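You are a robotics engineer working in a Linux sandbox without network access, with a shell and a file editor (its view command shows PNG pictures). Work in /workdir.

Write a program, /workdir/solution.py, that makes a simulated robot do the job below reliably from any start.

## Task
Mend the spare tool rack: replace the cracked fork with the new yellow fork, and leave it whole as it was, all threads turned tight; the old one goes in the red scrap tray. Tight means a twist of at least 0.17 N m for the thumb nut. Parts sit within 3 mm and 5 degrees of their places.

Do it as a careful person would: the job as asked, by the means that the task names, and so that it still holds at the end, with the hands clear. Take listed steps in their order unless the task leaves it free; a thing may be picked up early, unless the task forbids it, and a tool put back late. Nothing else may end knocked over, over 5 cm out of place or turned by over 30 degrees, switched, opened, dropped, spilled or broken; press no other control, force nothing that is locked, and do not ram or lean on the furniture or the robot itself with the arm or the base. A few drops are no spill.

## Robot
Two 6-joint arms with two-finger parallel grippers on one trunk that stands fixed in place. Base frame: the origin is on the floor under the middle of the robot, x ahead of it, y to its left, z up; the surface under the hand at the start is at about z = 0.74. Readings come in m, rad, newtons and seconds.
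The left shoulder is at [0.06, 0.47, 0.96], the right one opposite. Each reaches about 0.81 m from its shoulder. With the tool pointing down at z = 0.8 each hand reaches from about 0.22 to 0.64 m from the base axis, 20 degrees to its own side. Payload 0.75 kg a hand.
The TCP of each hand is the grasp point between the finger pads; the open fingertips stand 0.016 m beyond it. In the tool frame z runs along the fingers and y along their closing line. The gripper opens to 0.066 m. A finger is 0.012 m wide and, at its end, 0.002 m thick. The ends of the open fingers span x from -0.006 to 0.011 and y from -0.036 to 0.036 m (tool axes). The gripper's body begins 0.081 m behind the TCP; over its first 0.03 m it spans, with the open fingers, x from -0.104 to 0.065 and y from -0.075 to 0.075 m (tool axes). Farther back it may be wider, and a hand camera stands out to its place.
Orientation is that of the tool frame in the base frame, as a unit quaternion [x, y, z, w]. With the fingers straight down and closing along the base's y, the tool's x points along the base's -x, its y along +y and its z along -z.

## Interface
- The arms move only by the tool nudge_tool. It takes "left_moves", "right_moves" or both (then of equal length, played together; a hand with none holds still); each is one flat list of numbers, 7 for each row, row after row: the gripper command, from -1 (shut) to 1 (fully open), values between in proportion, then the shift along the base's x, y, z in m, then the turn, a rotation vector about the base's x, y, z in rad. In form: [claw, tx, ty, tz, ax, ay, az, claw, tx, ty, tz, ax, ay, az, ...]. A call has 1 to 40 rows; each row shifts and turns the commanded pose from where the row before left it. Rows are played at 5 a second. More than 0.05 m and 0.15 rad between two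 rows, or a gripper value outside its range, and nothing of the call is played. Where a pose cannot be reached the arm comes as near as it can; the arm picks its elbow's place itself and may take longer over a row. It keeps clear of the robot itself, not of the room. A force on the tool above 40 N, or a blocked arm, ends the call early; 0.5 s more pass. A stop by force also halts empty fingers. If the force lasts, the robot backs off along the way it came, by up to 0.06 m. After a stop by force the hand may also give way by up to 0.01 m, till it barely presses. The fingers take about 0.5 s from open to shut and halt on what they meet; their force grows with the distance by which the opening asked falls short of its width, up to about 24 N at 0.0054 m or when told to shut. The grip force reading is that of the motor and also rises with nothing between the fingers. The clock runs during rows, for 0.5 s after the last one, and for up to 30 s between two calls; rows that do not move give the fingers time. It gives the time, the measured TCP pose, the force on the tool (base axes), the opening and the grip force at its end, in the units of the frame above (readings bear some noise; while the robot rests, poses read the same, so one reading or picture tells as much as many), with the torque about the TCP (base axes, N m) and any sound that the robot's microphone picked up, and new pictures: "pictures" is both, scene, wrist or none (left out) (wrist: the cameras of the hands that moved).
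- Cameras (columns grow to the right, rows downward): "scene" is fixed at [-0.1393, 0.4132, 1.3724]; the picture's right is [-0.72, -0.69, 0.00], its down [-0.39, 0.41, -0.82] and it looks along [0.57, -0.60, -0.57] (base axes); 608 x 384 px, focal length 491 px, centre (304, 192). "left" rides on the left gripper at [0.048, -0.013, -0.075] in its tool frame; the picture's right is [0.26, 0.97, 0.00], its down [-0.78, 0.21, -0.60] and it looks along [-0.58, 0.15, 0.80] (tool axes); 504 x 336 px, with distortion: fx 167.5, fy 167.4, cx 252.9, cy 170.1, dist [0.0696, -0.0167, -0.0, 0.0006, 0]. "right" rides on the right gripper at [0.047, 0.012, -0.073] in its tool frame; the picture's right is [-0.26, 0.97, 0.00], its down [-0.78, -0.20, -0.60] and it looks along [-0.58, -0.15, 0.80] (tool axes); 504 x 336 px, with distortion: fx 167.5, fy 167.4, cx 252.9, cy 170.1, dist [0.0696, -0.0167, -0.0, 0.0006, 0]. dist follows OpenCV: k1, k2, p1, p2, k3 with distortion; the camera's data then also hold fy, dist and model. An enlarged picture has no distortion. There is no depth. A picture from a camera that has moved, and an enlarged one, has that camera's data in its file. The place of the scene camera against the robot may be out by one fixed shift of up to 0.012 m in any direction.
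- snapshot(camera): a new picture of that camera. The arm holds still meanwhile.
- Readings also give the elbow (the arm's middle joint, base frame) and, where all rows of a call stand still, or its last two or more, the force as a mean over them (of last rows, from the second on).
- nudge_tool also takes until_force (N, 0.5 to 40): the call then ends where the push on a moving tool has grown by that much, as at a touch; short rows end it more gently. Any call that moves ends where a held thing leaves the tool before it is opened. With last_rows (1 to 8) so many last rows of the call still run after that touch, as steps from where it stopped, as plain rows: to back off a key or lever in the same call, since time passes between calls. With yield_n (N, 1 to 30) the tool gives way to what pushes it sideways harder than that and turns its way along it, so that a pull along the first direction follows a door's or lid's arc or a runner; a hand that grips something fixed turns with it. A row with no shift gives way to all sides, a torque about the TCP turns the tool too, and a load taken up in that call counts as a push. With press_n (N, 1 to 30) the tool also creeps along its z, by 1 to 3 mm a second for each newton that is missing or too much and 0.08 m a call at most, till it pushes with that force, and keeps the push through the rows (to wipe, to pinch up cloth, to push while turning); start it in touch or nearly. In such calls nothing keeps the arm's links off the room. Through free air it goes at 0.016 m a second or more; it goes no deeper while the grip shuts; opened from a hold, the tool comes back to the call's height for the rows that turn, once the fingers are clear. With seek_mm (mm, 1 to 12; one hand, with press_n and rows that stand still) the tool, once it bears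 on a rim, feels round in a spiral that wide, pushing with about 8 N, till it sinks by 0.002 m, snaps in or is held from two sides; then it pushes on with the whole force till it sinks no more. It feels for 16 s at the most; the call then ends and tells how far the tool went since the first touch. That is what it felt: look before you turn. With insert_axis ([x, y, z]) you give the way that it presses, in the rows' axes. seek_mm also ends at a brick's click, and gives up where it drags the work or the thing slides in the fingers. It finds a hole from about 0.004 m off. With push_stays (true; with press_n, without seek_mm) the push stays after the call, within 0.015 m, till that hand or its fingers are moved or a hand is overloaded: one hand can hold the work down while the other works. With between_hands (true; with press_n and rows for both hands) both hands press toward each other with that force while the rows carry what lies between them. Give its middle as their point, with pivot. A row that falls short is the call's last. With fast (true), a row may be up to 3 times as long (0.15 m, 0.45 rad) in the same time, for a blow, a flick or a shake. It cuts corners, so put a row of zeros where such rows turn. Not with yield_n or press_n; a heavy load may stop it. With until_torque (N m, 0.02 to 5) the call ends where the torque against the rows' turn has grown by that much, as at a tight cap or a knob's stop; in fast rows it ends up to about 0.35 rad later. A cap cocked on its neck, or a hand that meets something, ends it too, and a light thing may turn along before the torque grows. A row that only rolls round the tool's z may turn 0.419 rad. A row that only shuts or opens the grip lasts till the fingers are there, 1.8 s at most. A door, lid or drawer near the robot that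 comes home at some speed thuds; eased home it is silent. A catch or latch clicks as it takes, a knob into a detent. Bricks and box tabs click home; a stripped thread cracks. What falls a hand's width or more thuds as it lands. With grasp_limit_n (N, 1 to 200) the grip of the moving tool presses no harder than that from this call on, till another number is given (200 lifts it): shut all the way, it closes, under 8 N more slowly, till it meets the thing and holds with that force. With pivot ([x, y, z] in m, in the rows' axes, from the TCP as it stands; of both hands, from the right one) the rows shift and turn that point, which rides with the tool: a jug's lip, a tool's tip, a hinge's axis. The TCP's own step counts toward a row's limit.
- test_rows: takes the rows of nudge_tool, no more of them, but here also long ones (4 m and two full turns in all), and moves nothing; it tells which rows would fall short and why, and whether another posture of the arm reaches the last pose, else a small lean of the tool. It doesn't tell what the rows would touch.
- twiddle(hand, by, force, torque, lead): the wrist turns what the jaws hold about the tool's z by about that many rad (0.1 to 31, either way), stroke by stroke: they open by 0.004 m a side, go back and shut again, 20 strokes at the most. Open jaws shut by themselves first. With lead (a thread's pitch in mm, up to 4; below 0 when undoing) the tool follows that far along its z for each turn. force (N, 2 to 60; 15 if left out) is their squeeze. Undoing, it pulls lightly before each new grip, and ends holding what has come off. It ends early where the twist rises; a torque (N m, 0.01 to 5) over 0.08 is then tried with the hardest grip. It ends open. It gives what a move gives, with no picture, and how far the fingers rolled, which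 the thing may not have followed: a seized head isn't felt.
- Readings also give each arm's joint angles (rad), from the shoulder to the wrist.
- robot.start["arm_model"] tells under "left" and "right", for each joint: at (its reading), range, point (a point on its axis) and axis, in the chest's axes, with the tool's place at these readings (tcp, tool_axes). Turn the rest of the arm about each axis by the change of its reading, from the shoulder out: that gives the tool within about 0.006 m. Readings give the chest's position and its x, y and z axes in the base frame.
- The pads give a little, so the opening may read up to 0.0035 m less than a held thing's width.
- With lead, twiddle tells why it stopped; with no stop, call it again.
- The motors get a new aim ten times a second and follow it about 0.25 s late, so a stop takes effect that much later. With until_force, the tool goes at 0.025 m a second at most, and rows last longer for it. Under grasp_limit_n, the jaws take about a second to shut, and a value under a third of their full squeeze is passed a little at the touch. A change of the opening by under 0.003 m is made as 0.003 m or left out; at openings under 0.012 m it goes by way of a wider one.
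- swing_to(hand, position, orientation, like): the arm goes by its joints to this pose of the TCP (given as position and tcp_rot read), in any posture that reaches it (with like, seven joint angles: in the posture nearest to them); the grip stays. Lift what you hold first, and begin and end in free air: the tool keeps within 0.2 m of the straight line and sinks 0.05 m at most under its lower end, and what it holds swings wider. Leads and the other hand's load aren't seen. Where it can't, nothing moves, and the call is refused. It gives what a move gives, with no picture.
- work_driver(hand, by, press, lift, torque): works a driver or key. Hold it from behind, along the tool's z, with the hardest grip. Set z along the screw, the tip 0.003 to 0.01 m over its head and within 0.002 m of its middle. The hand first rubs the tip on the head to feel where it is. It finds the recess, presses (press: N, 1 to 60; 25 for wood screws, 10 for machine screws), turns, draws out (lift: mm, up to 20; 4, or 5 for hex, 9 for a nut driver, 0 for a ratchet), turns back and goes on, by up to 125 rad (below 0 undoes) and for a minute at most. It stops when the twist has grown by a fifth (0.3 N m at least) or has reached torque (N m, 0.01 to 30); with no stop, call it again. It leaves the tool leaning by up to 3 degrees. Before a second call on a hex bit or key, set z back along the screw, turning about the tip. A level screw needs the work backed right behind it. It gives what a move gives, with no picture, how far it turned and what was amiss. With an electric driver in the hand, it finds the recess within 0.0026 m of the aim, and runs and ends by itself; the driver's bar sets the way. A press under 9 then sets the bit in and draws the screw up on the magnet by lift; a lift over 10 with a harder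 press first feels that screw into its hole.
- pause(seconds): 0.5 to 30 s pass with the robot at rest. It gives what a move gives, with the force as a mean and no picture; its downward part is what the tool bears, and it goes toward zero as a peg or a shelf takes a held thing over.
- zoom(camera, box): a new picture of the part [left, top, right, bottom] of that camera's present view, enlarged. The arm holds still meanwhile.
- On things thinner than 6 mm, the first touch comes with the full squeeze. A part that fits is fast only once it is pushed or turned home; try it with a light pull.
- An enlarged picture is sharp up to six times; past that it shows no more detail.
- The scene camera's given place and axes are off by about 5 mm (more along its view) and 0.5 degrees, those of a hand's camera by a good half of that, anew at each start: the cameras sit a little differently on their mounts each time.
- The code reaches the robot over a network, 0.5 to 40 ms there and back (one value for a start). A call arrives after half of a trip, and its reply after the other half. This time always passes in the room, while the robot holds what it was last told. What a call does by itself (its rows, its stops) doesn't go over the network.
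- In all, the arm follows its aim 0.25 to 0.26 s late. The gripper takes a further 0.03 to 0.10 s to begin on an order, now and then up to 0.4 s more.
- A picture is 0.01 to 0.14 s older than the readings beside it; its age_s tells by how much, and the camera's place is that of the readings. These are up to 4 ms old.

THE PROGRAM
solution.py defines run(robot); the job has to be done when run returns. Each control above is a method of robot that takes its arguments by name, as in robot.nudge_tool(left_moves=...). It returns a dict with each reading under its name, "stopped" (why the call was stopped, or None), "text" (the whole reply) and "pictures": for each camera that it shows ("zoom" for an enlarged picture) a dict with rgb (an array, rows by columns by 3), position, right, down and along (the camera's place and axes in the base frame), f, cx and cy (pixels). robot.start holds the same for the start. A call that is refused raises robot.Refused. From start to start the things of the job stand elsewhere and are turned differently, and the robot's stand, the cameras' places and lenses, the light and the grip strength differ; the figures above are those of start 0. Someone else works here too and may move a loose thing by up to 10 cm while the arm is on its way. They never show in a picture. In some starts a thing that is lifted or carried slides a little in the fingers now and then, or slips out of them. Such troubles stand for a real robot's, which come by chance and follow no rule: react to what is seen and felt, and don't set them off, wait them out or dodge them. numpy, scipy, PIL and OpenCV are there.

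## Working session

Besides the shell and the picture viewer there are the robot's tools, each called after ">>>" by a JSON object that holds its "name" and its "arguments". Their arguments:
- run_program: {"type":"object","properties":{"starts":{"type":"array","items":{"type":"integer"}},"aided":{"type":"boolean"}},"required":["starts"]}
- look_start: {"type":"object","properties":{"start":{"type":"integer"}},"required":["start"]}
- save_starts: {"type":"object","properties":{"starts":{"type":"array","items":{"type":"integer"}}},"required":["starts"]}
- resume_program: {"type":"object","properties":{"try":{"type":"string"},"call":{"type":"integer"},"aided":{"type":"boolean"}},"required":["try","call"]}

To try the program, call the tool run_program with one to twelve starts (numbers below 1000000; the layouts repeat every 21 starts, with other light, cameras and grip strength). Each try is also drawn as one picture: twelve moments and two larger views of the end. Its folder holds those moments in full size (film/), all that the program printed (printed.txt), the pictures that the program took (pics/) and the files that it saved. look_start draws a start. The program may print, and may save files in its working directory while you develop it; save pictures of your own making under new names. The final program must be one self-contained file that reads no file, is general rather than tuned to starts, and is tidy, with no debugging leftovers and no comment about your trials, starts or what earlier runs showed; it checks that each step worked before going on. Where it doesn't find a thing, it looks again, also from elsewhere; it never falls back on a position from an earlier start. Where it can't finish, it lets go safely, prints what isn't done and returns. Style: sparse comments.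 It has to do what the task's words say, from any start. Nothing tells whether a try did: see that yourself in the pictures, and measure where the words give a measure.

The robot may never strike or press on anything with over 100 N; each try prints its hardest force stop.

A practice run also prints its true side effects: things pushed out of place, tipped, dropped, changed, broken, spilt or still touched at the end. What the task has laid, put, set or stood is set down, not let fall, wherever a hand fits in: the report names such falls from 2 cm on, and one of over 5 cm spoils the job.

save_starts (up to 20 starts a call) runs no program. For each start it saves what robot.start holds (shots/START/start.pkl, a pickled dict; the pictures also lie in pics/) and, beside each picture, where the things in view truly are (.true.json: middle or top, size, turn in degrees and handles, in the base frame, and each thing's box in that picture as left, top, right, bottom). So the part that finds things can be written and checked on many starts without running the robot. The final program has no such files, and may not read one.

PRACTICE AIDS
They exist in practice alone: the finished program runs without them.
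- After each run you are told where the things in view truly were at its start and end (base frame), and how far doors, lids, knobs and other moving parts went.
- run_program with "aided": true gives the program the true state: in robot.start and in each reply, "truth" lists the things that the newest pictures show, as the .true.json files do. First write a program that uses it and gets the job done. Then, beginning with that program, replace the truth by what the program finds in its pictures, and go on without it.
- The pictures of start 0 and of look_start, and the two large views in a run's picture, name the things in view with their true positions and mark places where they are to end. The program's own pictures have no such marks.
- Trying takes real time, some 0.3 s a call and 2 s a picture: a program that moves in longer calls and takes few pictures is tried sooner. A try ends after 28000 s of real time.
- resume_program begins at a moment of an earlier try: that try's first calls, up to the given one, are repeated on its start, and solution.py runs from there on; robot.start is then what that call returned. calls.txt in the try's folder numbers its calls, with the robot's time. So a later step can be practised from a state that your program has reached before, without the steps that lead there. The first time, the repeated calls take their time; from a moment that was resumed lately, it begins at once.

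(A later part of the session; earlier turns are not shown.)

```bash
cd /workdir; cat src/world.py; cat src/head.py src/dev.py src/mock.py src/sim.py src/dbg.py src/ovl.py mk.sh res.py
```

```text
from collections import namedtuple
from find import *
from plan import *

TABLE_AREA = (-.27, .07, -.5, .37)
HAND_BOXES = [box(-115, 62, -75, 75, -250, -86, UNKNOWN), box(-26, 25, -50, 50, -97, 0, UNKNOWN)]
FOREARM_BOX = box(-30, 330, -35, 35, -35, 35, UNKNOWN)


class Grasp(namedtuple('Grasp', 'hand T width')):
    """A hand, the pose of its fingertips on a part, and the part's width there."""

    @property
    def opening(self):
        return min(self.width + .012, OPEN)


class Part:
    def __init__(self, name, meshes, home=None, width=0., grip=(0, 0, 0), depth=0., turns=(0,)):
        self.name, self.meshes, self.home, self.width = name, meshes, home, width
        self.grip, self.depth, self.turns = shift(*grip), depth, turns
        self.height = max(m.verts[:, 2].max() for m in meshes)
        self.T, self.mounted, self.hold = home, home is not None, None

    @property
    def hand(self):
        return self.hold and self.hold.hand

    @property
    def pose(self):
        return self.hand.tip @ inv(self.hold.T) if self.hold else self.T

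    def items(self, T=np.eye(4)):
        return [(m, T) for m in self.meshes]

    def grasp(self, hand, tilt, azimuth=0):
        return Grasp(hand, self.grip @ tool((0, 0, 0), azimuth, tilt) @ shift(z=self.depth), self.width)


class World(Rig):
    """What is known of the rack and the loose parts, in the frame of the cracked fork's station."""

    def __init__(self, robot):
        super().__init__(robot)
        self.middle, self.orange = 0., {}
        self.old = Part('cracked fork', [OLD_FORK], shift(), .064, (-.005, 0, .0045))
        self.new = Part('new fork', [FORK], shift(), .064, (-.005, 0, .0045))
        self.strip = Part('clamp strip', [STRIP], shift(0, 0, FORK_H), .062, (0, 0, .0045), 0, (0, 180))
        self.nuts = [Part('thumb nut', [NUT], shift(0, y, FORK_H + STRIP_H), .022, (0, 0, .0085), .003, range(0, 360, 15))
                     for y in (STUD_Y, -STUD_Y)]
        self.holder = Part('tool holder', HOLDER, shift(SEAT_X), .03, (0, 0, .021), .004)
        self.tray = Part('scrap tray', TRAY)
        self.new.T, self.new.mounted = None, False
        self.parts = [self.old, self.new, self.strip, *self.nuts, self.holder, self.tray]

    def items(self, wanted):
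        """The rack's fixed meshes and those of the wanted parts, with their poses."""
        out = [(m, shift(0, self.middle)) for m in (RAIL, BASE, TABLE_TOP)] + [(STUD, shift(0, y)) for y in (STUD_Y, -STUD_Y)]
        for y in self.middle + np.array([-PITCH, 0, PITCH]):
            out += station(y) if abs(y) > .01 else []
        return out + [item for p in self.parts if p.pose is not None and wanted(p) for item in p.items(p.pose)]

    def held(self, hand):
        return [item for p in self.parts if p.hand is hand for item in p.items(inv(p.hold.T))]

    def other(self, hand):
        return self.hands[hand is self.hands[0]]

    def room(self, hand, *skip, alone=False):
        parts = self.items(lambda p: p.hand is not hand and p not in skip) + [(PLATFORM, hand.base)]
        parts += [(m, shift(0, self.middle) @ L) for m, L in KEEP_OUT]
        if not alone:
            other = self.other(hand)
            parts += [(m, other.tip) for m in HAND_BOXES] + [(FOREARM_BOX, other.base @ other.frames(other.q)[2])]
        return Room(parts)

    def look(self, hand, least=.5):
        return hand.locate(self.items(lambda p: p.mounted), self.held(hand), least=least) > least

    def around(self, hand, part):
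        """Everything but the part, as the hand's camera would see it."""
        return self.items(lambda p: p is not part) + [(m, hand.tip @ L) for m, L in fingers(hand.width)]

    def close_up(self, hand, part, margin):
        P = apply(inv(hand.tip @ hand.mount), points_of(part.items(part.pose)))
        uv = P[:, :2] / np.maximum(P[:, 2:], .02)
        pad = margin / max(P[:, 2].min(), .04)
        low, high = np.clip([uv.min(0) - pad, uv.max(0) + pad], (-1.3, -1.), (1.3, .8)) * 168 + (252, 169)
        half = np.clip(max((high - low) / (3, 2)), 50, 150) * np.array([1.5, 1])
        centre = np.clip((low + high) / 2, half, (504, 336) - half)
        return hand.look([int(v) for v in np.r_[centre - half, centre + half]])

    def measure(self, hand, part, spread, margin=.012, firm=False):
        """The part's pose by a close picture, and how well that fits; a farther pose has to fit clearly better."""
        views, others = [(self.close_up(hand, part, margin), hand.tip @ hand.mount)], self.around(hand, part)
        pivot, best = part.hold.T if part.hold else part.grip, (None, -1)
        for scale, reaches in [(1e-6, (4,))] * firm + [(.05, (8, 4, 3)), (1, (30, 16, 8, 4, 3))]:
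            found = fit(views, part.items(), part.pose, spread * scale, others, reaches, pivot)[:2]
            best = found if found[1] > best[1] + .08 else best
        return best

    def travel(self, hand, T, width=None):
        room = self.room(hand)
        for _ in range(3):
            path = room.route(hand, T, max(hand.width, width or 0), points_of(self.held(hand)))
            done = hand.follow(path)
            self.check_hold(hand)
            if done:
                if gap(hand.tip, T)[0] > .008:
                    hand.swing(path[-1] - hand.lag(path[-1], 0))
                if width is not None:
                    hand.grip(width)
                return
        raise Trouble(f'the {hand.name} arm is blocked')

    def check_hold(self, hand):
        for part in self.parts:
            if part.hand is hand and hand.width < .4 * part.hold.width:
                part.T, part.hold, hand.load = part.pose, None, 0.
                raise Lost(part)

    def stand_by(self, hand):
        hand.swing(hand.solve(tool((.26, -.36 * hand.sign, 1.08), 0, 10)))

    def find_rack(self, hand):
        forks = [(FORK, shift(0, k * PITCH)) for k in (-1, 0, 1)]
        side, other = -hand.sign, self.other(hand)
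        if other.name in self.orange:
            poses = [inv(other.base) @ tool((x, self.middle + side * y, z), 15 * hand.sign, tilt)
                     for x, y, z, tilt in ((-.18, .05, .18, 30), (-.22, .1, .17, 40), (-.17, .12, .2, 20), (-.26, .03, .15, 50))]
        else:
            poses = [tool((x, side * y, z), 0, tilt) for x, y, z, tilt in
                     ((.29, .13, 1.06, 28), (.25, .25, 1.09, 20), (.3, 0, 1.06, 35), (.24, .13, 1.1, 15), (.3, .35, 1.08, 35))]
        calibrated = False
        for q in [hand.solve(T @ inv(TIP)) for T in poses]:
            if q[2] < LIMITS[2, 0]:
                continue
            hand.swing(q)
            calibrated = calibrated or hand.calibrate()
            if not calibrated:
                continue
            view, best = hand.look(FULL), (.55, None)
            C, jaws = hand.read @ TIP @ hand.mount, [(m, hand.read @ TIP @ L) for m, L in fingers(hand.width)]
            for score, T in candidates(view, C, forks, RAIL_Z, (.15, .75, -.5, .5), np.radians(np.arange(-72, 73, 4)), jaws):
                if score > .12:
                    G, share, _ = fit([(view, C)], rack_parts(), T, spread_of(*[.02] * 3, *[.06] * 3), jaws, (24, 16, 10, 6, 3))
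                    best = max(best, (share, G), key=lambda found: found[0])
            if best[1] is None:
                continue
            reds = np.array([redness(view, C, best[1] @ L) for _, L in forks])
            if np.isnan(reds).any() or reds.max() < np.median(reds) + .06:
                continue
            self.middle = (1 - reds.argmax()) * PITCH
            hand.base = inv(level(best[1], RAIL_Z) @ shift(0, -self.middle))
            if hand.locate(self.items(lambda p: p.mounted), view=view) > .55:
                self.orange[hand.name] = (reds.max() + np.median(reds)) / 2
                return
        raise Trouble(f'the {hand.name} camera does not find the rack with its cracked fork')

    def survey(self, hand):
        """Look at the rack from those postures in which the hand's pose is the least certain."""
        room = self.room(hand)
        poses = [tool((-.05, self.middle, 0), a * hand.sign, tilt) @ turn(z=roll) @ shift(z=-back)
                 for a in (-25, 15, 55) for tilt, back in ((12, .15), (35, .16), (58, .14)) for roll in (-1.2, 0, 1.2)]
        poses = [T for T in poses if room.rate(hand, [T], OPEN) >= 1 and room.clearance(hand, hand.joints(T), OPEN) > .03]
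        for _ in range(min(5, len(poses))):
            doubts = [hand.doubt(hand.solve(inv(hand.base) @ T @ inv(TIP)) - hand.x[6:12]) for T in poses]
            T = poses.pop(int(np.argmax(doubts)))
            if hand.joints(T) is not None:
                self.travel(hand, T)
                self.look(hand, .6)

    def spot(self, hand, part, view):
        """Look for a loose part on the table in a picture."""
        C, others = hand.tip @ hand.mount, self.around(hand, part)
        yaws = np.radians(np.arange(0, 360 / len(part.turns), 5)) if part not in self.nuts else [0.]
        hiding = [item for item in others if item[0] is not TABLE_TOP]
        for score, T in candidates(view, C, part.items(), TABLE_Z, TABLE_AREA, yaws, hiding):
            if score < .45:
                break
            G, share, _ = fit([(view, C)], part.items(), T, spread_of(.008, .008, .002, .01, .01, .08), others, (10, 6, 3))
            if part in (self.old, self.new) and (redness(view, C, G) > self.orange[hand.name]) != (part is self.old):
                continue
            if share > .6 or part is self.tray:
                part.T = level(G, TABLE_Z)
                return True
        return False

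    def search(self, hands, *parts):
        """Look over the table, nearest to the last known place first, until the loose parts are found."""
        missing = list(parts)
        near = np.array([-.15, 0.]) if parts[0].T is None else parts[0].T[:2, 3]
        views = [(hand, np.array([x, y + self.middle]), tilt) for hand in hands
                 for x, tilt in ((-.19, 5), (-.15, 20)) for y in np.arange(-.3, .31, .1)]
        views.sort(key=lambda v: abs(v[1][1] - near[1]) + .12 * ((v[2] > 10) != (near[0] > -.13)))
        for part in missing:
            part.T = None
        used = []
        for hand, (x, y), tilt in views:
            T = tool((x, y, .11), 0, tilt)
            if any(h is hand and t == tilt and abs(y - v) < .15 for h, v, t in used) or not self.room(hand).rate(hand, [T], OPEN):
                continue
            used.append((hand, y, tilt))
            self.travel(hand, T, None if self.held(hand) else OPEN)
            view = hand.look(FULL)
            missing = [p for p in missing if not self.spot(hand, p, view)]
            if not missing:
                return
        raise Trouble(f'the {missing[0].name} is not to be seen')


class Lost(Trouble):
    def __init__(self, part):
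        super().__init__(f'the {part.name} is not where it should be')
        self.part = part


def level(T, z):
    return shift(*T[:2, 3], z) @ turn(z=np.arctan2(T[1, 0], T[0, 0]))
import base64, pickle, time, zlib
np.set_printoptions(precision=1, suppress=True, linewidth=170)
def fmt(T):
    v=untwist(T); return '%s %s'%(v[:3]*1000, np.degrees(v[3:]))
def off(a,T):
    return '%s %s'%((a.tip[:3,3]-T[:3,3])*1000, np.degrees(untwist(a.tip@inv(T))[3:]))
class Spy:
    def __init__(self,robot,n=0):
        self.r,self.start,self.Refused,self.n,self.t,self.truth=robot,robot.start,robot.Refused,n,0,{}
        self.last=robot.start
    def __getattr__(self,k):
        def f(**a):
            self.n+=1; r=getattr(self.r,k)(**a); self.t=r.get('time_s',self.t); self.last=r
            if 'sound' in r['text'] or 'heard' in r['text']: print('   SOUND',self.n,[l for l in r['text'].split('\n') if 'sound' in l or 'heard' in l])
            return r
        return f
def truerack(robot):
    f=[t for t in robot.start.get('truth',[]) if t['name']=='cracked fork']
    return pose(None,f[0]['centre'])@turn(z=np.radians(f[0]['yaw']-90))@shift(.018,0,-.004) if f else None
def tru(w,name,near=None,r=.05):
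    out=[]
    if getattr(w,'rack',None) is None: return out
    for t in w.robot.last.get('truth',[]):
        if 'centre' not in t: continue
        c=apply(inv(w.rack),t['centre'])
        if name in t['name'] and (near is None or np.linalg.norm(c[:2]-near[:2])<r):
            out.append('%s yaw %.0f tilt %s'%(c*1000,(t['yaw']-np.degrees(np.arctan2(w.rack[1,0],w.rack[0,0]))-90+180)%360-180,t['tilt']))
    return out
PLAIN=(int,float,bool,str,np.ndarray,np.generic,tuple,dict,type(None))
def dump(w,name=None):
    objs=[w]+w.hands+w.parts
    ix=lambda v:[i for i,x in enumerate(objs) if x is v][0]
    def enc(o): return {k:(('@',ix(v)) if any(v is x for x in objs) else ('G',ix(v.hand),v.T,v.width) if isinstance(v,Grasp) else v) for k,v in o.__dict__.items() if k not in ('reply','grip','home','width','depth','turns','height') and (isinstance(v,PLAIN) or any(v is x for x in objs))}
    pickle.dump((w.robot.n,[enc(o) for o in objs]),open('ck_%s.pkl'%(name or w.robot.n),'wb'))
def restore(cls,robot,blob):
    n,st=pickle.loads(zlib.decompress(base64.b64decode(blob)))
    spy=Spy(robot,n); fake=dict(robot.start); z=dict(rgb=np.zeros((8,8,3),np.uint8),f=1,cx=1,cy=1,right=[1,0,0],down=[0,1,0],along=[0,0,1],position=[0,0,0])
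    fake['pictures']={'left':z,'right':z}
    if 'left_position' not in fake: fake.update(robot.pause(seconds=.5)); fake['pictures']={'left':z,'right':z}; spy.n+=1
    spy.start=fake; w=cls(spy); objs=[w]+w.hands+w.parts
    for o,d in zip(objs,st):
        for k,v in d.items():
            tag=v[0] if isinstance(v,tuple) and v and isinstance(v[0],str) else None
            setattr(o,k,objs[v[1]] if tag=='@' else Grasp(objs[v[1]],*v[2:]) if tag=='G' else v)
    for h in w.hands: h.note(fake)
    for h in w.hands: h.swing(h.q-h.lag(h.q,0))
    return w
class Dev(Job):
    def note(self,what,hand,G,part):
        s='%3d %5.0f %-9s %s w%.1f'%(self.robot.n,self.robot.t,what,off(hand,G),hand.width*1000)
        if what.split()[0] in TRUE and getattr(self,'rack',None) is not None:
            self.robot.snapshot(camera=hand.name); c={'cracked fork':(-.018,0,.0045),'new fork':(-.018,0,.0045),'clamp strip':(0,0,.004),'thumb nut':(0,0,.007),'tool holder':(0,0,.004)}[part.name]
            P=part.pose@shift(*c); s+=' | %s | %s'%(fmt(P),tru(self,{'new fork':'yellow fork'}.get(part.name,part.name),P[:3,3],.03))
        print(s)
    def persist(self,step,*a):
        t=time.process_time(); name=step.__name__+'_'+'_'.join(getattr(x,'name','').split(' ')[0] for x in a[:1])
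        print('=== %s call %d t %.0f'%(name,self.robot.n,self.robot.t)); dump(self,'%d_%s'%(self.robot.n,name)); super().persist(step,*a)
    def keep(self,hand,part=None,T=None):
        items=self.items(lambda p:p is not part)+(part.items(T) if part else [])+[(m,hand.tip@L) for m,L in fingers(hand.width)]
        CAMS[self.robot.n]=(hand.tip@hand.mount,[(REG[id(m)],L) for m,L in items],hand.tip); pickle.dump(CAMS,open('cams.pkl','wb'))
    def spot(self,hand,part,view):
        ok=super().spot(hand,part,view); print('    spot',self.robot.n,part.name,ok and fmt(part.T)); self.keep(hand); return ok
    def measure(self,hand,part,*a,**k):
        T,share=super().measure(hand,part,*a,**k); self.keep(hand,part,T); print('    measure',self.robot.n,part.name,'%.2f'%share,fmt(inv(part.pose@part.grip)@T@part.grip)); return T,share
    def look(self,hand,least=.5):
        T=hand.tip; share=hand.locate(self.items(lambda p: p.mounted), self.held(hand), least=least); self.keep(hand); print('    look',self.robot.n,'%.2f'%share,off(hand,T)); return share>least
CAMS={}; REG={id(eval(k)):k for k in 'FORK OLD_FORK STRIP NUT STUD RAIL BASE TABLE_TOP'.split()+['HOLDER[%d]'%i for i in range(len(HOLDER))]+['TRAY[%d]'%i for i in range(5)]+['FINGERS[%d][%d]'%(s,i) for s in(-1,1) for i in range(3)]}
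TRUE={'held','lies','pulled','out','parked','down','over','probe','seat','true'}
import builtins, traceback
LOG=[]
def print(*a,**k):
    s=' '.join(str(x) for x in a); LOG.append(s); open('log.txt','a').write(s+'\n')
def run(robot):
    t=time.process_time()
    try: main(robot)
    except Exception as e: print(traceback.format_exc()); LOG.append(repr(e))
    builtins.print(LOG[-1][:200],'| cpu',int(time.process_time()-t))
import sys,json,pickle,time; sys.path.insert(0,'src')
from job import *
np.set_printoptions(precision=1,suppress=True,linewidth=170)
def truth(s):
    out=[]
    for c in ('scene','left','right'): out+=json.load(open(f'shots/{s}/pics/000_{c}.true.json'))['things']
    f=[t for t in out if t['name']=='cracked fork'][0]; P=lambda f:pose(None,f['centre'])@turn(z=np.radians(f['yaw']-90))@shift(.018,0,-.004)
    n=[t for t in out if t['name']=='yellow fork' and t['centre'][2]<.8]
    return P(f),(inv(P(f))@P(n[0]) if n else None)
class R:
    def __init__(s,st): s.start=pickle.load(open(f'shots/{st}/start.pkl','rb'))
def make(s,cls=Job):
    w=cls(R(s)); rack,new=truth(s)
    for h in w.hands: h.base=inv(rack); h.q=h.solve(tool((.26,-.36*h.sign,1.08),0,10)); h.cmd=h.q.copy(); h.read=h.fk(h.q)
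    w.new.T=None if new is None else level(new,TABLE_Z); w.tray.T=shift(-.097,-.283,TABLE_Z); w.assign_hands(); return w
def load_ck(run,name,start,cls=Job):
    import glob
    n,st=pickle.load(open(glob.glob(f'runs/{run}*')[0]+f'/ck_{name}.pkl','rb')); w=cls(R(start)); objs=[w]+w.hands+w.parts
    for o,d in zip(objs,st):
        for k,v in d.items():
            tag=v[0] if isinstance(v,tuple) and v and isinstance(v[0],str) else None
            setattr(o,k,objs[v[1]] if tag=='@' else Grasp(objs[v[1]],*v[2:]) if tag=='G' else v)
    return w
def fmt(T):
    v=untwist(T); return '%s %s'%(v[:3]*1000, np.degrees(v[3:]))
"""Kinematic dry run of the whole plan."""
from mock import *
import job, traceback
class Dry(Job):
    verbose=False
    def setup(w):
        w.worst=(1,None); w.moves=0; w.log=[]
        for h in w.hands:
            def follow(path,width=None,h=h,**k):
                h.q=path[-1].copy(); h.cmd=h.q.copy(); h.read=h.fk(h.q); w.moves+=1
                if width is not None: h.grip(width)
                return True
            def grip(width,h=h,**k):
                h.width=width if width>0 else w.expect; return h.width
            h.follow,h.grip,h.relax,h.swing=follow,grip,lambda:None,lambda q,h=h:h.follow([q])
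            h.look=lambda *a:None; h.width=OPEN
    def travel(w,hand,T,width=None):
        room=w.room(hand); ex=points_of(w.held(hand)); wd=max(hand.width,width or 0); path=room.route(hand,T,wd,ex)
        c=min(room.clearance(hand,q,wd,ex) for q in path)
        if c<w.worst[0]: w.worst=c,w.step
        hand.follow(path,width=width)
    def look(w,*a): return True
    def measure(w,hand,part,*a,**k): return part.pose,1.
    def spot(w,*a): return True
    def prepare(w): return True
    def take(w,part,grasp): w.expect=grasp.width; w.log.append(f'{grasp.hand.name[0]}:{part.name.split()[0]}'); return super().take(part,grasp)
    def lower(w,hand,G,depth):
        p=[p for p in w.parts if p.hand is hand][0]; z=w.floor
        hand.move(raised(hand.tip,z-p.pose[2,3])); return True
    def set_down(w,part,T): w.floor=T[2,3]; w.log.append('(%d,%d)'%tuple(T[:2,3]*1000)); return super().set_down(part,T)
    def put_on(w,part,seat,yaw=0.): w.floor=seat; return super().put_on(part,seat,yaw)
    def reach_nut(w,nut,plan): w.expect=.02; w.off=True; return super().reach_nut(nut,plan)
    def start_nut(w,nut): w.off=False; return super().start_nut(nut)
    def comes_off(w,nut): return w.off
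    def twist_nut(w,nut,plan): return .3,1
    def pull_holder(w): w.expect=.03; return super().pull_holder()
    def persist(w,step,*a):
        w.step=step.__name__+' '+' '.join(getattr(x,'name','') for x in a[:1]); t=time.process_time(); super().persist(step,*a)
        if w.verbose: print(w.step,'%.1f'%(time.process_time()-t),w.log[-2:])
def dry(s,change=None):
    w=make(s,Dry); w.setup(); t=time.process_time()
    if w.new.T is None: w.new.T=shift(-.15,.2,TABLE_Z)
    if change: change(w)
    try: w.mend(); res='ok'
    except Trouble as e: res=f'FAIL in {w.step}: {e}'+(traceback.format_exc() if Dry.verbose else '')
    print(s,w.worker.name,res,'cpu %.0f'%(time.process_time()-t),'worst %.1f %s'%(w.worst[0]*1000,w.worst[1]),' '.join(w.log),flush=True)
if __name__=='__main__':
    Dry.verbose=len(sys.argv)==2
    for s in sys.argv[1:]: dry(int(s))
import json
from model import *
def load(f):
    f=f.replace('.png','')
    c=json.load(open(f+'.json')); c['rgb']=cv2.imread(f+'.png')[...,::-1].copy(); return View(c)
def overlay(view,C,items,scale=2,alltrust=True):
    its=[(m,inv(C)@L) for m,L in items]
    tr=[m.trust for m,_ in its]
    if alltrust:
        for m,_ in its: m.trust=1
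    lk=LOOKS.copy()
    o=outline(view,its,len(its),2.5)
    index,_=render(view,its)
    for (m,_),t in zip(its,tr): m.trust=t
    im=cv2.resize(view.rgb[...,::-1],None,fx=scale,fy=scale,interpolation=cv2.INTER_CUBIC).copy()
    for (m,T) in its:
        pass
    e=np.argwhere((index[:-1,:-1]!=index[1:,:-1])|(index[:-1,:-1]!=index[:-1,1:]))[::3]
    for v,u in e: im[min(int((v+1)*scale),im.shape[0]-1),min(int((u+1)*scale),im.shape[1]-1)]=(255,0,255)
    for u,v in (view.project(o[:,:3])+.5)*scale: cv2.circle(im,(int(u),int(v)),1 if scale>1.5 else 0,(255,255,0),-1)
    return im
def grid(ims,cols,out='pics/a.png'):
    h=max(i.shape[0] for i in ims);w=max(i.shape[1] for i in ims)
    W=np.zeros((h*((len(ims)+cols-1)//cols),w*min(cols,len(ims)),3),np.uint8)
    for k,i in enumerate(ims): W[k//cols*h:k//cols*h+i.shape[0],k%cols*w:k%cols*w+i.shape[1]]=i
    cv2.imwrite(out,W)
import sys,glob,pickle
from dbg import *
def views(run):
    d=glob.glob(f'runs/{run}*')[0]; calls=[l.split() for l in open(d+'/calls.txt')]
    zs=[int(c[0]) for c in calls if c[3]=='zoom']; fs=sorted(glob.glob(d+'/pics/*_zoom.png'),key=lambda f:int(f.split('/')[-1].split('_')[0]))
    files=dict(zip(zs[len(zs)-len(fs):],fs)); cams=pickle.load(open(d+'/cams.pkl','rb'))
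    def get(n):
        n=min((k for k in cams if k in files),key=lambda k:abs(k-n)); C,items,tip=cams[n]
        return load(files[n]),C,[(eval(k),L) for k,L in items],tip,n
    return get
python3 build.py vis model arm eye find plan world job head src/dev.py ${1:-/tmp/main.py} && python3 -c "import solution"
import sys,glob,base64,zlib,os,pickle
d=glob.glob(f'runs/{sys.argv[1]}*')[0]; raw=open(f'{d}/ck_{sys.argv[2]}.pkl','rb').read()
print(os.path.basename(d),'call',pickle.loads(raw)[0])
open('/tmp/blob.py','w').write('BLOB="%s"\n'%base64.b64encode(zlib.compress(raw)).decode())
os.system('python3 build.py vis model arm eye find plan world job head src/dev.py /tmp/blob.py /tmp/main.py && python3 -c "import solution"')
```

```bash
cd /workdir; sed -n 1,330p src/job.py
```

```text
from world import *

STUD_TOP, THREAD_TOP, LEAD, SNUG, TIGHT = .028, .0232, .001, .18, .26
STROKE_CAP, SIDE_TILT, NUT_OPENING, HOLDER_WEIGHT = 180, 5, .034, 4.5
LOOSE, IN_HAND = spread_of(.005, .005, .003, .015, .015, .06), spread_of(.003, .001, .003, .05, .1, .03)
ARM_GRIPS = [(shift(-.054, y, .005), .013) for y in (-.0255, .0255)]
ON_STUD, IN_FORK = spread_of(.0003, .0003, .003, .002, .002, .002), spread_of(.008, .001, .001, .01, .01, .001)
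PROBES = [(0, 0), (0, 0), (1.5, 0), (-1.5, 0), (0, 1.5), (0, -1.5), (3, 0), (-3, 0), (2, 2), (-2, -2), (2, -2), (-2, 2)]


def azimuth_of(T):
    return np.arctan2(-T[0, 1], T[1, 1])


def first(pair):
    return pair[0]


class Job(World):
    def assign_hands(self):
        left, right = [np.linalg.norm(apply(h.base, h.shoulder)[:2]) for h in self.hands]
        self.worker = self.hands[0] if left < right - .04 else self.hands[1]
        self.helper = self.other(self.worker)

    def ease(self, T, grasp, room):
        return room.rate(grasp.hand, [raised(T @ grasp.T, .03), T @ grasp.T], grasp.opening)

    def station_room(self, *skip):
        return self.room(self.worker, self.old, self.new, self.strip, self.holder, *skip, alone=True)

    def rack_options(self, part):
        """The grasps in which the working hand serves the part's place on the rack, the least tilted first."""
        if part in self.nuts:
            return [part.grasp(self.worker, self.plan_strokes(part)[0], a) for a in part.turns]
        room = self.station_room(*self.nuts)
        scores = {t: min(self.ease(part.home, part.grasp(self.worker, t), room), .7) for t in range(12, 44, 2)}
        if not max(scores.values()):
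            raise Trouble(f'the place of the {part.name} is out of reach')
        tilts = [t for t in scores if scores[t] >= max(scores.values())]
        return [part.grasp(self.worker, t, a) for t in tilts[:10:3] for a in part.turns]

    def rooms(self, part, later=False):
        gone = [p for p in self.parts if p.mounted and later and part is self.new]
        return {hand: self.room(hand, part, *gone, alone=True) for hand in self.hands}

    def best_grasp(self, T, options, rooms):
        best = 0., None
        for grasp in options:
            best = max(best, (self.ease(T, grasp, rooms[grasp.hand]), grasp), key=first)
            if best[0] >= 1:
                break
        return best

    def any_grasps(self, part):
        """Ways to take a part off the table, the surest first; a fork may also be taken by one of its arms."""
        hands, tilts = [h for h in (self.worker, self.helper) if not self.held(h)], (12, 0, 24, -15, 36, -30, 46)
        if part not in (self.old, self.new):
            return [part.grasp(hand, tilt, a) for tilt in tilts for a in part.turns for hand in hands]
        arms = [[(shift(-.054, y, .005) @ turn(x=s * side), .013) for y in (-.0255, .0255) for s in {-1, np.sign(side) * 2 - 1}]
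                for side in (0, .25, .45)]
        across = [(shift(x, 0, .0045), part.width) for x in (-.01, -.035, .015)]
        return [Grasp(hand, T @ tool((0, 0, 0), a, tilt), width) for group in (arms[0], across, *arms[1:]) for tilt in tilts
                for T, width in group for a in (0, 180) for hand in hands]

    def free_place(self, part, grasp, options=()):
        """A clear place on the table for a part in this grasp, where one of the options can take it again."""
        things = Room([item for item in self.items(lambda p: p is not part and not p.hold) if item[0] is not TABLE_TOP])
        room, rooms, outline = self.room(grasp.hand, part), self.rooms(part, True), points_of(part.items())
        outline = outline[outline[:, 2] == 0]
        centre, wish = (outline.min(0) + outline.max(0)) / 2, np.array([-.18, -.08 * self.worker.sign])
        places = [np.array([x, y + self.middle]) for x in np.arange(-.205, 0, .02) for y in np.arange(-.2, .32, .02)]
        best = 0., None
        for k, place in enumerate(sorted(places, key=lambda p: np.linalg.norm(p - wish))):
            for a in sorted(range(-180, 180, 20), key=lambda a: abs(a - 30 * self.worker.sign)):
                T = shift(*place, TABLE_Z) @ turn(z=np.radians(a)) @ shift(*-centre)
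                P = apply(T, outline)
                if P[:, 0].min() < -.235 or P[:, 1].max() > .33 + self.middle or things.distance(P).min() < .025:
                    continue
                score = self.best_grasp(T, options, rooms)[0] if options else 1.
                if score > best[0]:
                    best = max(best, (min(score, self.ease(T, grasp, room)), T), key=first)
                if best[0] >= max(1 - k / 200, .5):
                    return best[1]
        if options and best[0] < .45:
            return self.free_place(part, grasp)
        if not best[0]:
            raise Trouble(f'there is no free place for the {part.name}')
        return best[1]

    def sight_rack(self, hand):
        if not (self.look(hand) or self.look(hand, .4)):
            raise Trouble(f'the {hand.name} camera has lost the rack')

    def sight(self, hand, part):
        """Bring the hand's and the part's poses into agreement with a picture."""
        if part.mounted:
            return self.sight_rack(hand)
        T, share = self.measure(hand, part, LOOSE)
        if share < .6:
            if not self.spot(hand, part, hand.look(FULL)):
                raise Lost(part)
            return
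        part.T = T

    def inspect(self, part, firm=True):
        """Measure anew how a part lies in the fingers."""
        T, share = self.measure(part.hand, part, IN_HAND, .008, firm)
        if share > .5:
            part.hold = part.hold._replace(T=inv(T) @ part.hand.tip)
        return share > .5

    def withdraw(self, hand):
        self.travel(hand, hand.base @ tool((.26, -.36 * hand.sign, 1.06), 0, 10))

    def make_way(self, hand):
        other = self.other(hand)
        if not self.held(other) and gap(other.read, tool((.26, -.36 * other.sign, 1.06)))[0] > .08:
            self.withdraw(other)

    def approach(self, hand, T, width):
        """Travel to T, or as far back along the fingers as there is room for."""
        room = self.room(hand)
        for ahead in (0, .015, .03, .045):
            if room.rate(hand, [T @ shift(z=ahead)], width) > .3:
                break
        else:
            ahead = 0
        self.travel(hand, T @ shift(z=ahead), width)

    def take(self, part, grasp):
        hand, hover = grasp.hand, part.height + .005 - grasp.T[2, 3] + abs(grasp.T[2, 1]) * grasp.opening / 2
        self.make_way(hand)
        for attempt in range(6):
            before = part.T
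            for back in (.06, .025, 0)[min(attempt, 1):]:
                G = raised(part.T @ grasp.T, hover) @ shift(z=-back)
                if back:
                    self.approach(hand, G, grasp.opening)
                else:
                    hand.settle(G, .001)
                self.sight(hand, part)
                if gap(before, part.T)[0] > .02 or gap(before, part.T)[1] > .2:
                    return False
            G = part.T @ grasp.T
            hand.sink(raised(G, hover - .001))
            hand.move(G, .003)
            self.note('down', hand, G, part)
            if hand.tip[2, 3] - G[2, 3] < .0035:
                hand.settle(G, .0012, tries=2)
                if abs(hand.grip(0) - grasp.width + .0005) < .003:
                    self.attach(part, grasp)
                    return True
                hand.grip(grasp.opening)
            hand.move(raised(hand.tip, .02), .005)
        raise Trouble(f'the fingers do not get hold of the {part.name}')

    def attach(self, part, grasp):
        miss = inv(grasp.T) @ inv(part.T) @ grasp.hand.tip
        miss[1, 3] = 0
        part.hold = grasp._replace(T=grasp.T @ miss)

    def lift(self, part):
        hand, start = part.hand, part.hand.tip
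        goal = raised(start, STUD_TOP + .008 - part.T[2, 3] if part.mounted else .012)
        for push in (0, 3, 6):
            hand.move(goal, .003 if part.mounted else .006, force=(0, 0, push))
            self.check_hold(hand)
            self.note('lift', hand, goal, part)
            if hand.tip[2, 3] > goal[2, 3] - .005:
                self.inspect(part, part.mounted)
                part.mounted = False
                self.note('held', hand, goal, part)
                return
        raise Trouble(f'the {part.name} is stuck')

    def aim(self, part, T):
        """The hand's pose that brings a held part to T, pitched as little as its reach demands."""
        for pitch in (0, -2, 2, -4, 4, -7, 7, -10, 10, -15, 15, -22, 22):
            G = T @ part.hold.T @ turn(y=np.radians(pitch))
            if all(part.hand.joints(raised(G, h)) is not None for h in (-.004, .03)):
                return G
        raise Trouble(f'the place for the {part.name} is out of reach')

    def lower(self, hand, G, depth):
        """Let the hand down from G by up to depth; True if it comes to rest on something."""
        for drop in np.arange(.004, depth + .008, .004):
            before = hand.tip[2, 3]
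            hand.move(raised(G, -drop), .004)
            self.check_hold(hand)
            if hand.tip[2, 3] > max(G[2, 3] - drop + .004, before - .0015):
                return True
        return False

    def release(self, part):
        grasp = part.hold
        grasp.hand.relax()
        part.T, part.hold = part.pose, None
        grasp.hand.grip(grasp.opening)

    def set_down(self, part, T):
        """Put a held part down at T; False if something is in the way."""
        hand, clear = part.hand, .03 if T[2, 3] < TABLE_Z + .001 else .045
        self.make_way(hand)
        self.travel(hand, raised(self.aim(part, T), clear))
        self.inspect(part, False)
        G = self.aim(part, T)
        hand.settle(raised(G, clear - .018), .002)
        touched = self.lower(hand, raised(G, clear - .018), clear)
        self.note(f'set {touched}', hand, G, part)
        if hand.tip[2, 3] > G[2, 3] + .007:
            hand.move(raised(G, clear), .006)
            return False
        self.release(part)
        part.T = level(part.T, T[2, 3])
        hand.move(raised(G, clear), .006)
        self.sight(hand, part)
        self.note('lies', hand, G, part)
        return True

    def persist(self, step, *arguments):
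        """Repeat a step until it says that it is done, finding again what gets lost on the way."""
        for _ in range(8):
            try:
                if step(*arguments):
                    return
            except Lost as lost:
                print(lost)
                self.recover(lost.part)
        raise Trouble(f'{step.__name__} fails time and again')

    def recover(self, part):
        free = [h for h in (self.worker, self.helper) if not self.held(h)]
        part.mounted = False
        self.search(free, part)

    def stage(self, part, options):
        """True once the loose part lies where one of the options can take it; else moves it there."""
        if not part.hold:
            score = self.best_grasp(part.T, options, self.rooms(part, True))[0]
            if score > .4:
                return True
            other, grasp = self.best_grasp(part.T, self.any_grasps(part), self.rooms(part))
            if other <= score:
                if score:
                    return True
                raise Trouble(f'the {part.name} lies out of reach')
            if not self.take(part, grasp):
                return False
            self.lift(part)
        self.park(part, options)
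        return False

    def fetch(self, part, options):
        if not part.hold:
            if not (self.stage(part, options) and self.take(part, self.best_grasp(part.T, options, self.rooms(part))[1])):
                return False
            self.lift(part)
        return True

    def park(self, part, options=()):
        if part.hold and not self.set_down(part, self.free_place(part, part.hold, options)):
            self.take_stock(part.hand)
        return not part.hold

    def take_stock(self, hand):
        """Find again all that lies on the table."""
        for part in self.parts:
            if not (part.mounted or part.hold):
                self.search([hand] + [h for h in self.hands if h is not hand and not self.held(h)], part)

    def dismount(self, part):
        if part.mounted and self.take(part, self.rack_options(part)[0]):
            self.lift(part)
        return not part.mounted

    def put_on(self, part, seat, yaw=0.):
        """Lower a held part over the studs until it rests at the height of its seat."""
        hand, over, misses = part.hand, shift(*part.home[:2, 3], STUD_TOP + .004) @ turn(z=yaw), 0
        self.make_way(hand)
        if gap(hand.tip, self.aim(part, over))[0] > .02:
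            self.travel(hand, raised(self.aim(part, over), .02))
            self.look(hand)
        hand.settle(raised(self.aim(part, over), .005), .002)
        for _ in range(20):
            self.sight_rack(hand)
            self.inspect(part)
            G = shift(*np.multiply(PROBES[misses % len(PROBES)], MM)) @ self.aim(part, over)
            hand.sink(G)
            self.note('over', hand, G, part)
            self.lower(hand, G, over[2, 3] - seat + .004)
            self.note('probe', hand, G, part)
            if part.pose[2, 3] < min(seat + .0035, (seat + STUD_TOP) / 2):
                return
            misses += np.linalg.norm((hand.tip - G)[:2, 3]) < .001
            hand.move(raised(G, .005), .003)
        raise Trouble(f'the {part.name} does not go onto the studs')

    def mount(self, part):
        if not self.fetch(part, self.rack_options(part)):
            return False
        hand = part.hand
        self.put_on(part, part.home[2, 3], np.pi * (abs(azimuth_of(part.hold.T)) > np.pi / 2))
        self.release(part)
        part.T, part.mounted = part.home, True
        hand.move(raised(hand.tip, STUD_TOP + .008 - hand.tip[2, 3]), .004)
        self.sight_rack(hand)
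        T, share = self.measure(hand, part, LOOSE, firm=True)
        self.note('lies', hand, hand.tip, part)
        if share < .4 or gap(T, part.home)[0] > .006:
            raise Lost(part)
        return True

    def plan_strokes(self, nut):
        """Tilt, middle azimuth, half swing and half roll of the widest stroke that turns this nut."""
        hand, room = self.worker, self.station_room(nut)
        free = lambda *stroke: room.rate(hand, [self.nut_pose(nut, *stroke, z) for z in (nut.home[2, 3], STUD_TOP + .003)],
                                         NUT_OPENING) > .35
        best = 0, None
        for tilt in range(4, 38, 2):
            azimuths = np.arange(-96, 97, 6) + 30 * hand.sign
            ok = np.flatnonzero(np.diff([0] + [free((tilt, a, 0, 0), 0) for a in azimuths] + [0])).reshape(-1, 2)
            if not len(ok):
                continue
            first, last = azimuths[max(ok, key=np.diff) - (0, 1)]
            swing = min(last - first, STROKE_CAP) / 2
            most = np.degrees(np.arcsin(min(np.sin(np.radians(SIDE_TILT)) / np.sin(np.radians(tilt)), 1)))
            for roll in min(most, STROKE_CAP / 2 - swing) * np.array([1, .5, 0]):
                plan = tilt, (first + last) / 2, swing, roll
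                if swing + roll > best[0] + 2 and all(free(plan, s) for s in (-1, -.5, .5, 1)):
                    best = swing + roll, plan
```

```bash
cd /workdir; sed -n 331,641p src/job.py
```

```text
            if best[0] >= STROKE_CAP / 2 - 2:
                break
        if best[0] < 10:
            raise Trouble('a thumb nut is out of reach')
        return best[1]

    def nut_pose(self, nut, plan, phase, z=None):
        tilt, azimuth, swing, roll = plan
        z = nut.T[2, 3] if z is None else z
        return shift(*nut.home[:2, 3], z) @ nut.grasp(self.worker, tilt, azimuth + phase * swing).T @ turn(z=-np.radians(phase * roll))

    def sweep(self, nut, plan, start, end, width, step=8., **options):
        n = int(abs(end - start) * (plan[2] + plan[3]) / step) + 1
        poses = [self.nut_pose(nut, plan, s) for s in np.linspace(start, end, n + 1)[1:]]
        return self.worker.follow(self.worker.path(poses), width=width, rest=1, **options)

    def reach_nut(self, nut, plan):
        hand = self.worker
        self.make_way(hand)
        self.travel(hand, self.nut_pose(nut, plan, 0, STUD_TOP + .012) @ shift(z=-.03), NUT_OPENING)
        self.sight(hand, nut)
        hand.settle(self.nut_pose(nut, plan, 0) @ shift(z=-.018), .0015)
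        self.sight(hand, nut)
        T, share = self.measure(hand, nut, ON_STUD, firm=True)
        if share < .4:
            raise Lost(nut)
        nut.T = shift(*nut.home[:2, 3], np.clip(T[2, 3], nut.home[2, 3], THREAD_TOP))
        hand.settle(self.nut_pose(nut, plan, 0))

    def leave_nut(self):
        hand = self.worker
        hand.relax()
        hand.grip(NUT_OPENING)
        hand.move(raised(hand.tip, .025), .006)

    def wind_back(self, nut, plan, start, end):
        self.sweep(nut, plan, start, end, NUT_OPENING, 12.)
        self.worker.settle(self.nut_pose(nut, plan, end), .0015, tries=3)
        self.note('ready', self.worker, self.nut_pose(nut, plan, end), nut)

    def turn_nut(self, nut, plan, start, end):
        """Turn the nut with shut fingers; False if the hand is stopped or loses it."""
        done = self.sweep(nut, plan, start, end, 0)
        rise = (end - start) * (plan[2] + plan[3]) / 360 * LEAD
        nut.T = shift(*nut.home[:2, 3], np.clip(nut.T[2, 3] + rise, nut.home[2, 3], THREAD_TOP))
        self.note('turned', self.worker, self.nut_pose(nut, plan, end), nut)
        return done and self.worker.width > nut.width - .004

    def comes_off(self, nut):
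        hand, start = self.worker, self.worker.tip
        for height in (.005, .008):
            hand.move(raised(start, height), .005)
            self.note('pulled', hand, start, nut)
            if hand.tip[2, 3] > start[2, 3] + .003:
                return hand.width > nut.width - .004
        hand.relax()
        return False

    def unscrew(self, nut):
        if not nut.mounted:
            return True
        hand, plan = self.worker, self.plan_strokes(nut)
        self.note(f'plan {plan}', hand, hand.tip, nut)
        self.reach_nut(nut, plan)
        phase, spare = 0, .4
        while spare > 0:
            self.wind_back(nut, plan, phase, -1)
            if not self.turn_nut(nut, plan, -1, 1):
                break
            phase, spare = 1, spare - (nut.T[2, 3] >= THREAD_TOP) * (plan[2] + plan[3]) / 180
        else:
            held = Grasp(hand, inv(nut.T) @ hand.tip, nut.width)
            if self.comes_off(nut):
                nut.hold = held
                self.lift(nut)
                return True
        self.leave_nut()
        return False

    def start_nut(self, nut):
        if not self.fetch(nut, self.rack_options(nut)):
            return False
        tilt, azimuth, swing, _ = self.plan_strokes(nut)
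        phase, plan = min(1, 30 / swing), (tilt, azimuth, swing, 0)
        self.put_on(nut, THREAD_TOP, np.radians(azimuth + phase * swing) - azimuth_of(nut.hold.T))
        nut.T = shift(*nut.home[:2, 3], THREAD_TOP - .002)
        self.turn_nut(nut, plan, phase, -1)
        self.check_hold(self.worker)
        if self.comes_off(nut):
            return False
        nut.T, nut.hold, nut.mounted = shift(*nut.home[:2, 3], THREAD_TOP), None, True
        self.leave_nut()
        return True

    def twist_nut(self, nut, plan):
        """One stroke in short steps, cut short once the nut is tight or the fingers slip; gives the hardest twist and the phase."""
        hand, twists = self.worker, []
        phases = np.linspace(1, -1, int((plan[2] + plan[3]) / 4) + 2)
        for start, end in zip(phases, phases[1:]):
            holds = self.turn_nut(nut, plan, start, end)
            twists.append(hand.torque @ hand.read[:3, 2] / hand.read[2, 2])
            self.note(f'twist {twists[-1]:.2f}', hand, self.nut_pose(nut, plan, end), nut)
            drift = np.linalg.norm((hand.tip - self.nut_pose(nut, plan, end))[:2, 3])
            if not holds or drift > .005 or max(twists[:-3] + [0]) > SNUG or max(twists) > max(TIGHT, twists[-1] + .03):
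                break
        hand.relax()
        return max(twists), end

    def tighten(self, nut):
        plan, phase, turns, firm = self.plan_strokes(nut), 0, 0., 0
        self.reach_nut(nut, plan)
        while turns < 9:
            self.wind_back(nut, plan, phase, 1)
            turns += (plan[2] + plan[3]) / 180
            if nut.T[2, 3] > nut.home[2, 3] + .0003 + (plan[2] + plan[3]) / 180 * LEAD:
                phase = -1
                if not self.turn_nut(nut, plan, 1, -1):
                    break
                continue
            twist, phase = self.twist_nut(nut, plan)
            self.note('true', self.worker, self.worker.tip, nut)
            firm += twist > TIGHT
            turns += twist > SNUG
            if firm >= 2:
                break
        self.leave_nut()
        return firm >= 2

    def pull_holder(self):
        hand, holder = self.helper, self.holder
        if not holder.mounted:
            return True
        room = self.room(hand, holder, alone=True)
        options = [holder.grasp(hand, tilt, hand.sign * a) for tilt in (59, 52, 66, 45, 73) for a in (25, 20, 30, 10)]
        score, grasp = max(((room.rate(hand, [holder.T @ g.T, shift(-.09) @ holder.T @ g.T], .045), g) for g in options),
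                           key=first)
        if not score:
            raise Trouble('the tool holder is out of reach')
        G = holder.T @ grasp.T
        self.make_way(hand)
        self.travel(hand, G @ shift(z=-.07), .05)
        self.sight(hand, holder)
        hand.settle(G @ shift(z=-.025), .002)
        self.sight(hand, holder)
        hand.settle(G)
        if abs(hand.grip(0) - holder.width) > .003:
            hand.grip(.05)
            hand.move(G @ shift(z=-.06), .01)
            return False
        self.attach(holder, grasp)
        G, hand.load = hand.tip, HOLDER_WEIGHT
        for force in (0, 3, 6, 10):
            hand.move(shift(-.03) @ G, .004, force=force * hand.base[:3, :3].T @ (-1, 0, 0))
            self.note(f'pull {force}', hand, G, holder)
            self.check_hold(hand)
            if hand.tip[0, 3] < G[0, 3] - .022:
                holder.mounted = False
                hand.move(shift(-.085) @ G, .006)
                self.note('out', hand, G, holder)
                return True
        raise Trouble('the tool holder does not come out')

    def park_holder(self):
        hand, holder = self.helper, self.holder
        room, outline = self.room(hand, alone=True), points_of(self.held(hand))
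        for y, x, a in [(y, x, a) for y in np.arange(.4, .1, -.02) for x in (-.17, -.14, -.2) for a in (0, 30, 60, -30)]:
            T = shift(x, self.middle - hand.sign * y, .025) @ turn(z=np.radians(hand.sign * a)) @ holder.hold.T
            if T[1, 3] < .28 + self.middle and room.rate(hand, [T], hand.width) >= 1 \
                    and room.distance(apply(T, outline)).min() > .025:
                self.travel(hand, T)
                self.note('parked', hand, T, holder)
                return True
        raise Trouble('there is no room to hold the tool holder aside')

    def turned_by_flat(self, hand, T):
        """The holder's pose T, turned about its axis so that the flats of its flanges run as the picture shows."""
        view, back = self.close_up(hand, self.holder, .005), inv(hand.tip @ hand.mount) @ T
        y, z = np.meshgrid(np.linspace(-.007, .007, 29), np.arange(-.009, .017, .0003))
        flat, sharpness = np.stack([np.full_like(y, -FLAT), y, z], -1), {}
        for a in np.radians(np.arange(-30, 30.1, .5)):
            uv = view.project(apply(back @ turn(z=a), flat))
            sharpness[a] = np.square(np.diff(map_coordinates(view.bright, uv.T[::-1], order=1, mode='nearest').mean(0))).sum()
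        return T @ turn(z=max(sharpness, key=sharpness.get))

    def inspect_holder(self, firm=True):
        hand, holder = self.holder.hand, self.holder
        self.sight_rack(hand)
        self.inspect(holder, firm)
        holder.hold = holder.hold._replace(T=inv(self.turned_by_flat(hand, holder.pose)) @ hand.tip)

    def hang_holder(self):
        """Slide the holder between the fork's prongs until they bear it."""
        hand, holder = self.helper, self.holder
        self.make_way(hand)
        at = lambda x, z=0.: shift(x, 0, .0015 + z) @ holder.hold.T
        self.travel(hand, at(-.15, .015))
        self.inspect_holder(False)
        self.note('true', hand, at(-.15, .015), holder)
        for z in np.array([0, 0, 0, 1, -1, 0, 1, -1, 2, -2, 3, -3]) * MM:
            hand.settle(at(-.125, z), .002)
            self.check_hold(hand)
            self.inspect_holder()
            hand.settle(at(-.11, z), .0006)
            self.note('true before', hand, at(-.11, z), holder)
            for x in (-.1, -.091, -.083):
                hand.move(at(x, z), .004)
                self.check_hold(hand)
                self.note(f'true {x}', hand, at(x, z), holder)
            self.inspect(holder)
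            if holder.pose[0, 3] > -.09 and abs(holder.pose[2, 3]) < .004 and holder.pose[2, 2] > .99:
                hand.load = 0.
                self.release(holder)
                holder.T = level(holder.T, 0)
                hand.grip(.05)
                hand.move(hand.tip @ shift(z=-.06), .008)
                self.note('true back', hand, hand.tip, holder)
                return True
            hand.move(at(-.125, z), .004)
        raise Trouble('the tool holder does not go between the prongs')

    def seat_holder(self):
        """True once the holder is seen in its seat; else two fingertips push it home by the flat of its flange."""
        hand, holder = self.worker, self.holder
        self.make_way(hand)
        at = lambda x: tool((x - FLAT, 0, .0105), 0, 58)
        self.travel(hand, at(holder.T[0, 3]) @ shift(z=-.04), .04)
        self.sight_rack(hand)
        T, share = self.measure(hand, holder, IN_FORK)
        if share < .5:
            raise Lost(holder)
        holder.T = self.turned_by_flat(hand, level(T, 0))
        self.note('true seen', hand, hand.tip, holder)
        if holder.T[0, 3] > SEAT_X - .002:
            holder.mounted = True
            return True
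        hand.grip(.012)
        x, force = holder.T[0, 3] - .006, 0
        hand.settle(at(x), .001)
        while force < 30 and x < SEAT_X:
            hand.move(at(min(x + .006, SEAT_X + .002)), .003, force=(force, 0, 0))
            self.note(f'true push {force}', hand, at(x), holder)
            x, force = hand.tip[0, 3] + FLAT, force + 3 * (hand.tip[0, 3] + FLAT < x + .002)
        hand.relax()
        holder.T = shift(min(x, SEAT_X))
        hand.move(at(x - .02), .005)
        return False

    def tray_places(self):
        middle = shift(-points_of(self.old.items())[:, 0].mean())
        return [self.tray.T @ shift(z=.002) @ turn(z=np.radians(a)) @ middle for a in (0, 180, 10, -10, 170, 190)]

    def tray_place(self, grasp):
        room = self.room(grasp.hand, self.old, alone=True)
        return max(((self.ease(T, grasp, room), T) for T in self.tray_places()), key=first)

    def tray_options(self):
        grasps = [self.old.grasp(hand, 0)._replace(T=T @ tool((0, 0, 0), a, tilt), width=width) for hand in self.hands
                  for T, width in ARM_GRIPS + [(self.old.grip, self.old.width)] for a in (0, 180) for tilt in (12, 0, 24, -15, 36)]
        return [g for g in grasps if self.tray_place(g)[0] > .6]

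    def discard(self):
        old, tray = self.old, self.tray
        if not old.hold and not self.fetch(old, self.tray_options()):
            return False
        hand, before = old.hand, tray.T
        score, T = self.tray_place(old.hold)
        if not score:
            self.park(old, self.tray_options())
            return False
        self.make_way(hand)
        self.travel(hand, raised(self.aim(old, T), .07))
        if not self.spot(hand, tray, hand.look(FULL)):
            raise Lost(tray)
        return gap(before, tray.T)[0] < .01 and self.set_down(old, self.tray_place(old.hold)[1])

    def prepare(self):
        for hand in self.hands:
            self.stand_by(hand)
        for hand in self.hands:
            self.find_rack(hand)
            self.survey(hand)
            self.withdraw(hand)
        self.assign_hands()
        self.search([self.worker, self.helper], self.new, self.tray)
        return True

    def mend(self):
        self.prepare()
        self.persist(self.stage, self.new, self.rack_options(self.new))
        self.persist(self.pull_holder)
        self.park_holder()
        for nut in self.nuts:
            self.persist(self.unscrew, nut)
            self.persist(self.park, nut, self.rack_options(nut))
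        self.persist(self.dismount, self.strip)
        self.persist(self.park, self.strip, self.rack_options(self.strip))
        self.persist(self.dismount, self.old)
        self.persist(self.park, self.old, self.tray_options())
        self.persist(self.mount, self.new)
        self.persist(self.mount, self.strip)
        for nut in self.nuts:
            self.persist(self.start_nut, nut)
            self.persist(self.tighten, nut)
        self.persist(self.hang_holder)
        self.persist(self.seat_holder)
        self.persist(self.discard)
        for hand in self.hands:
            self.withdraw(hand)

    def note(self, *arguments):
        pass
```

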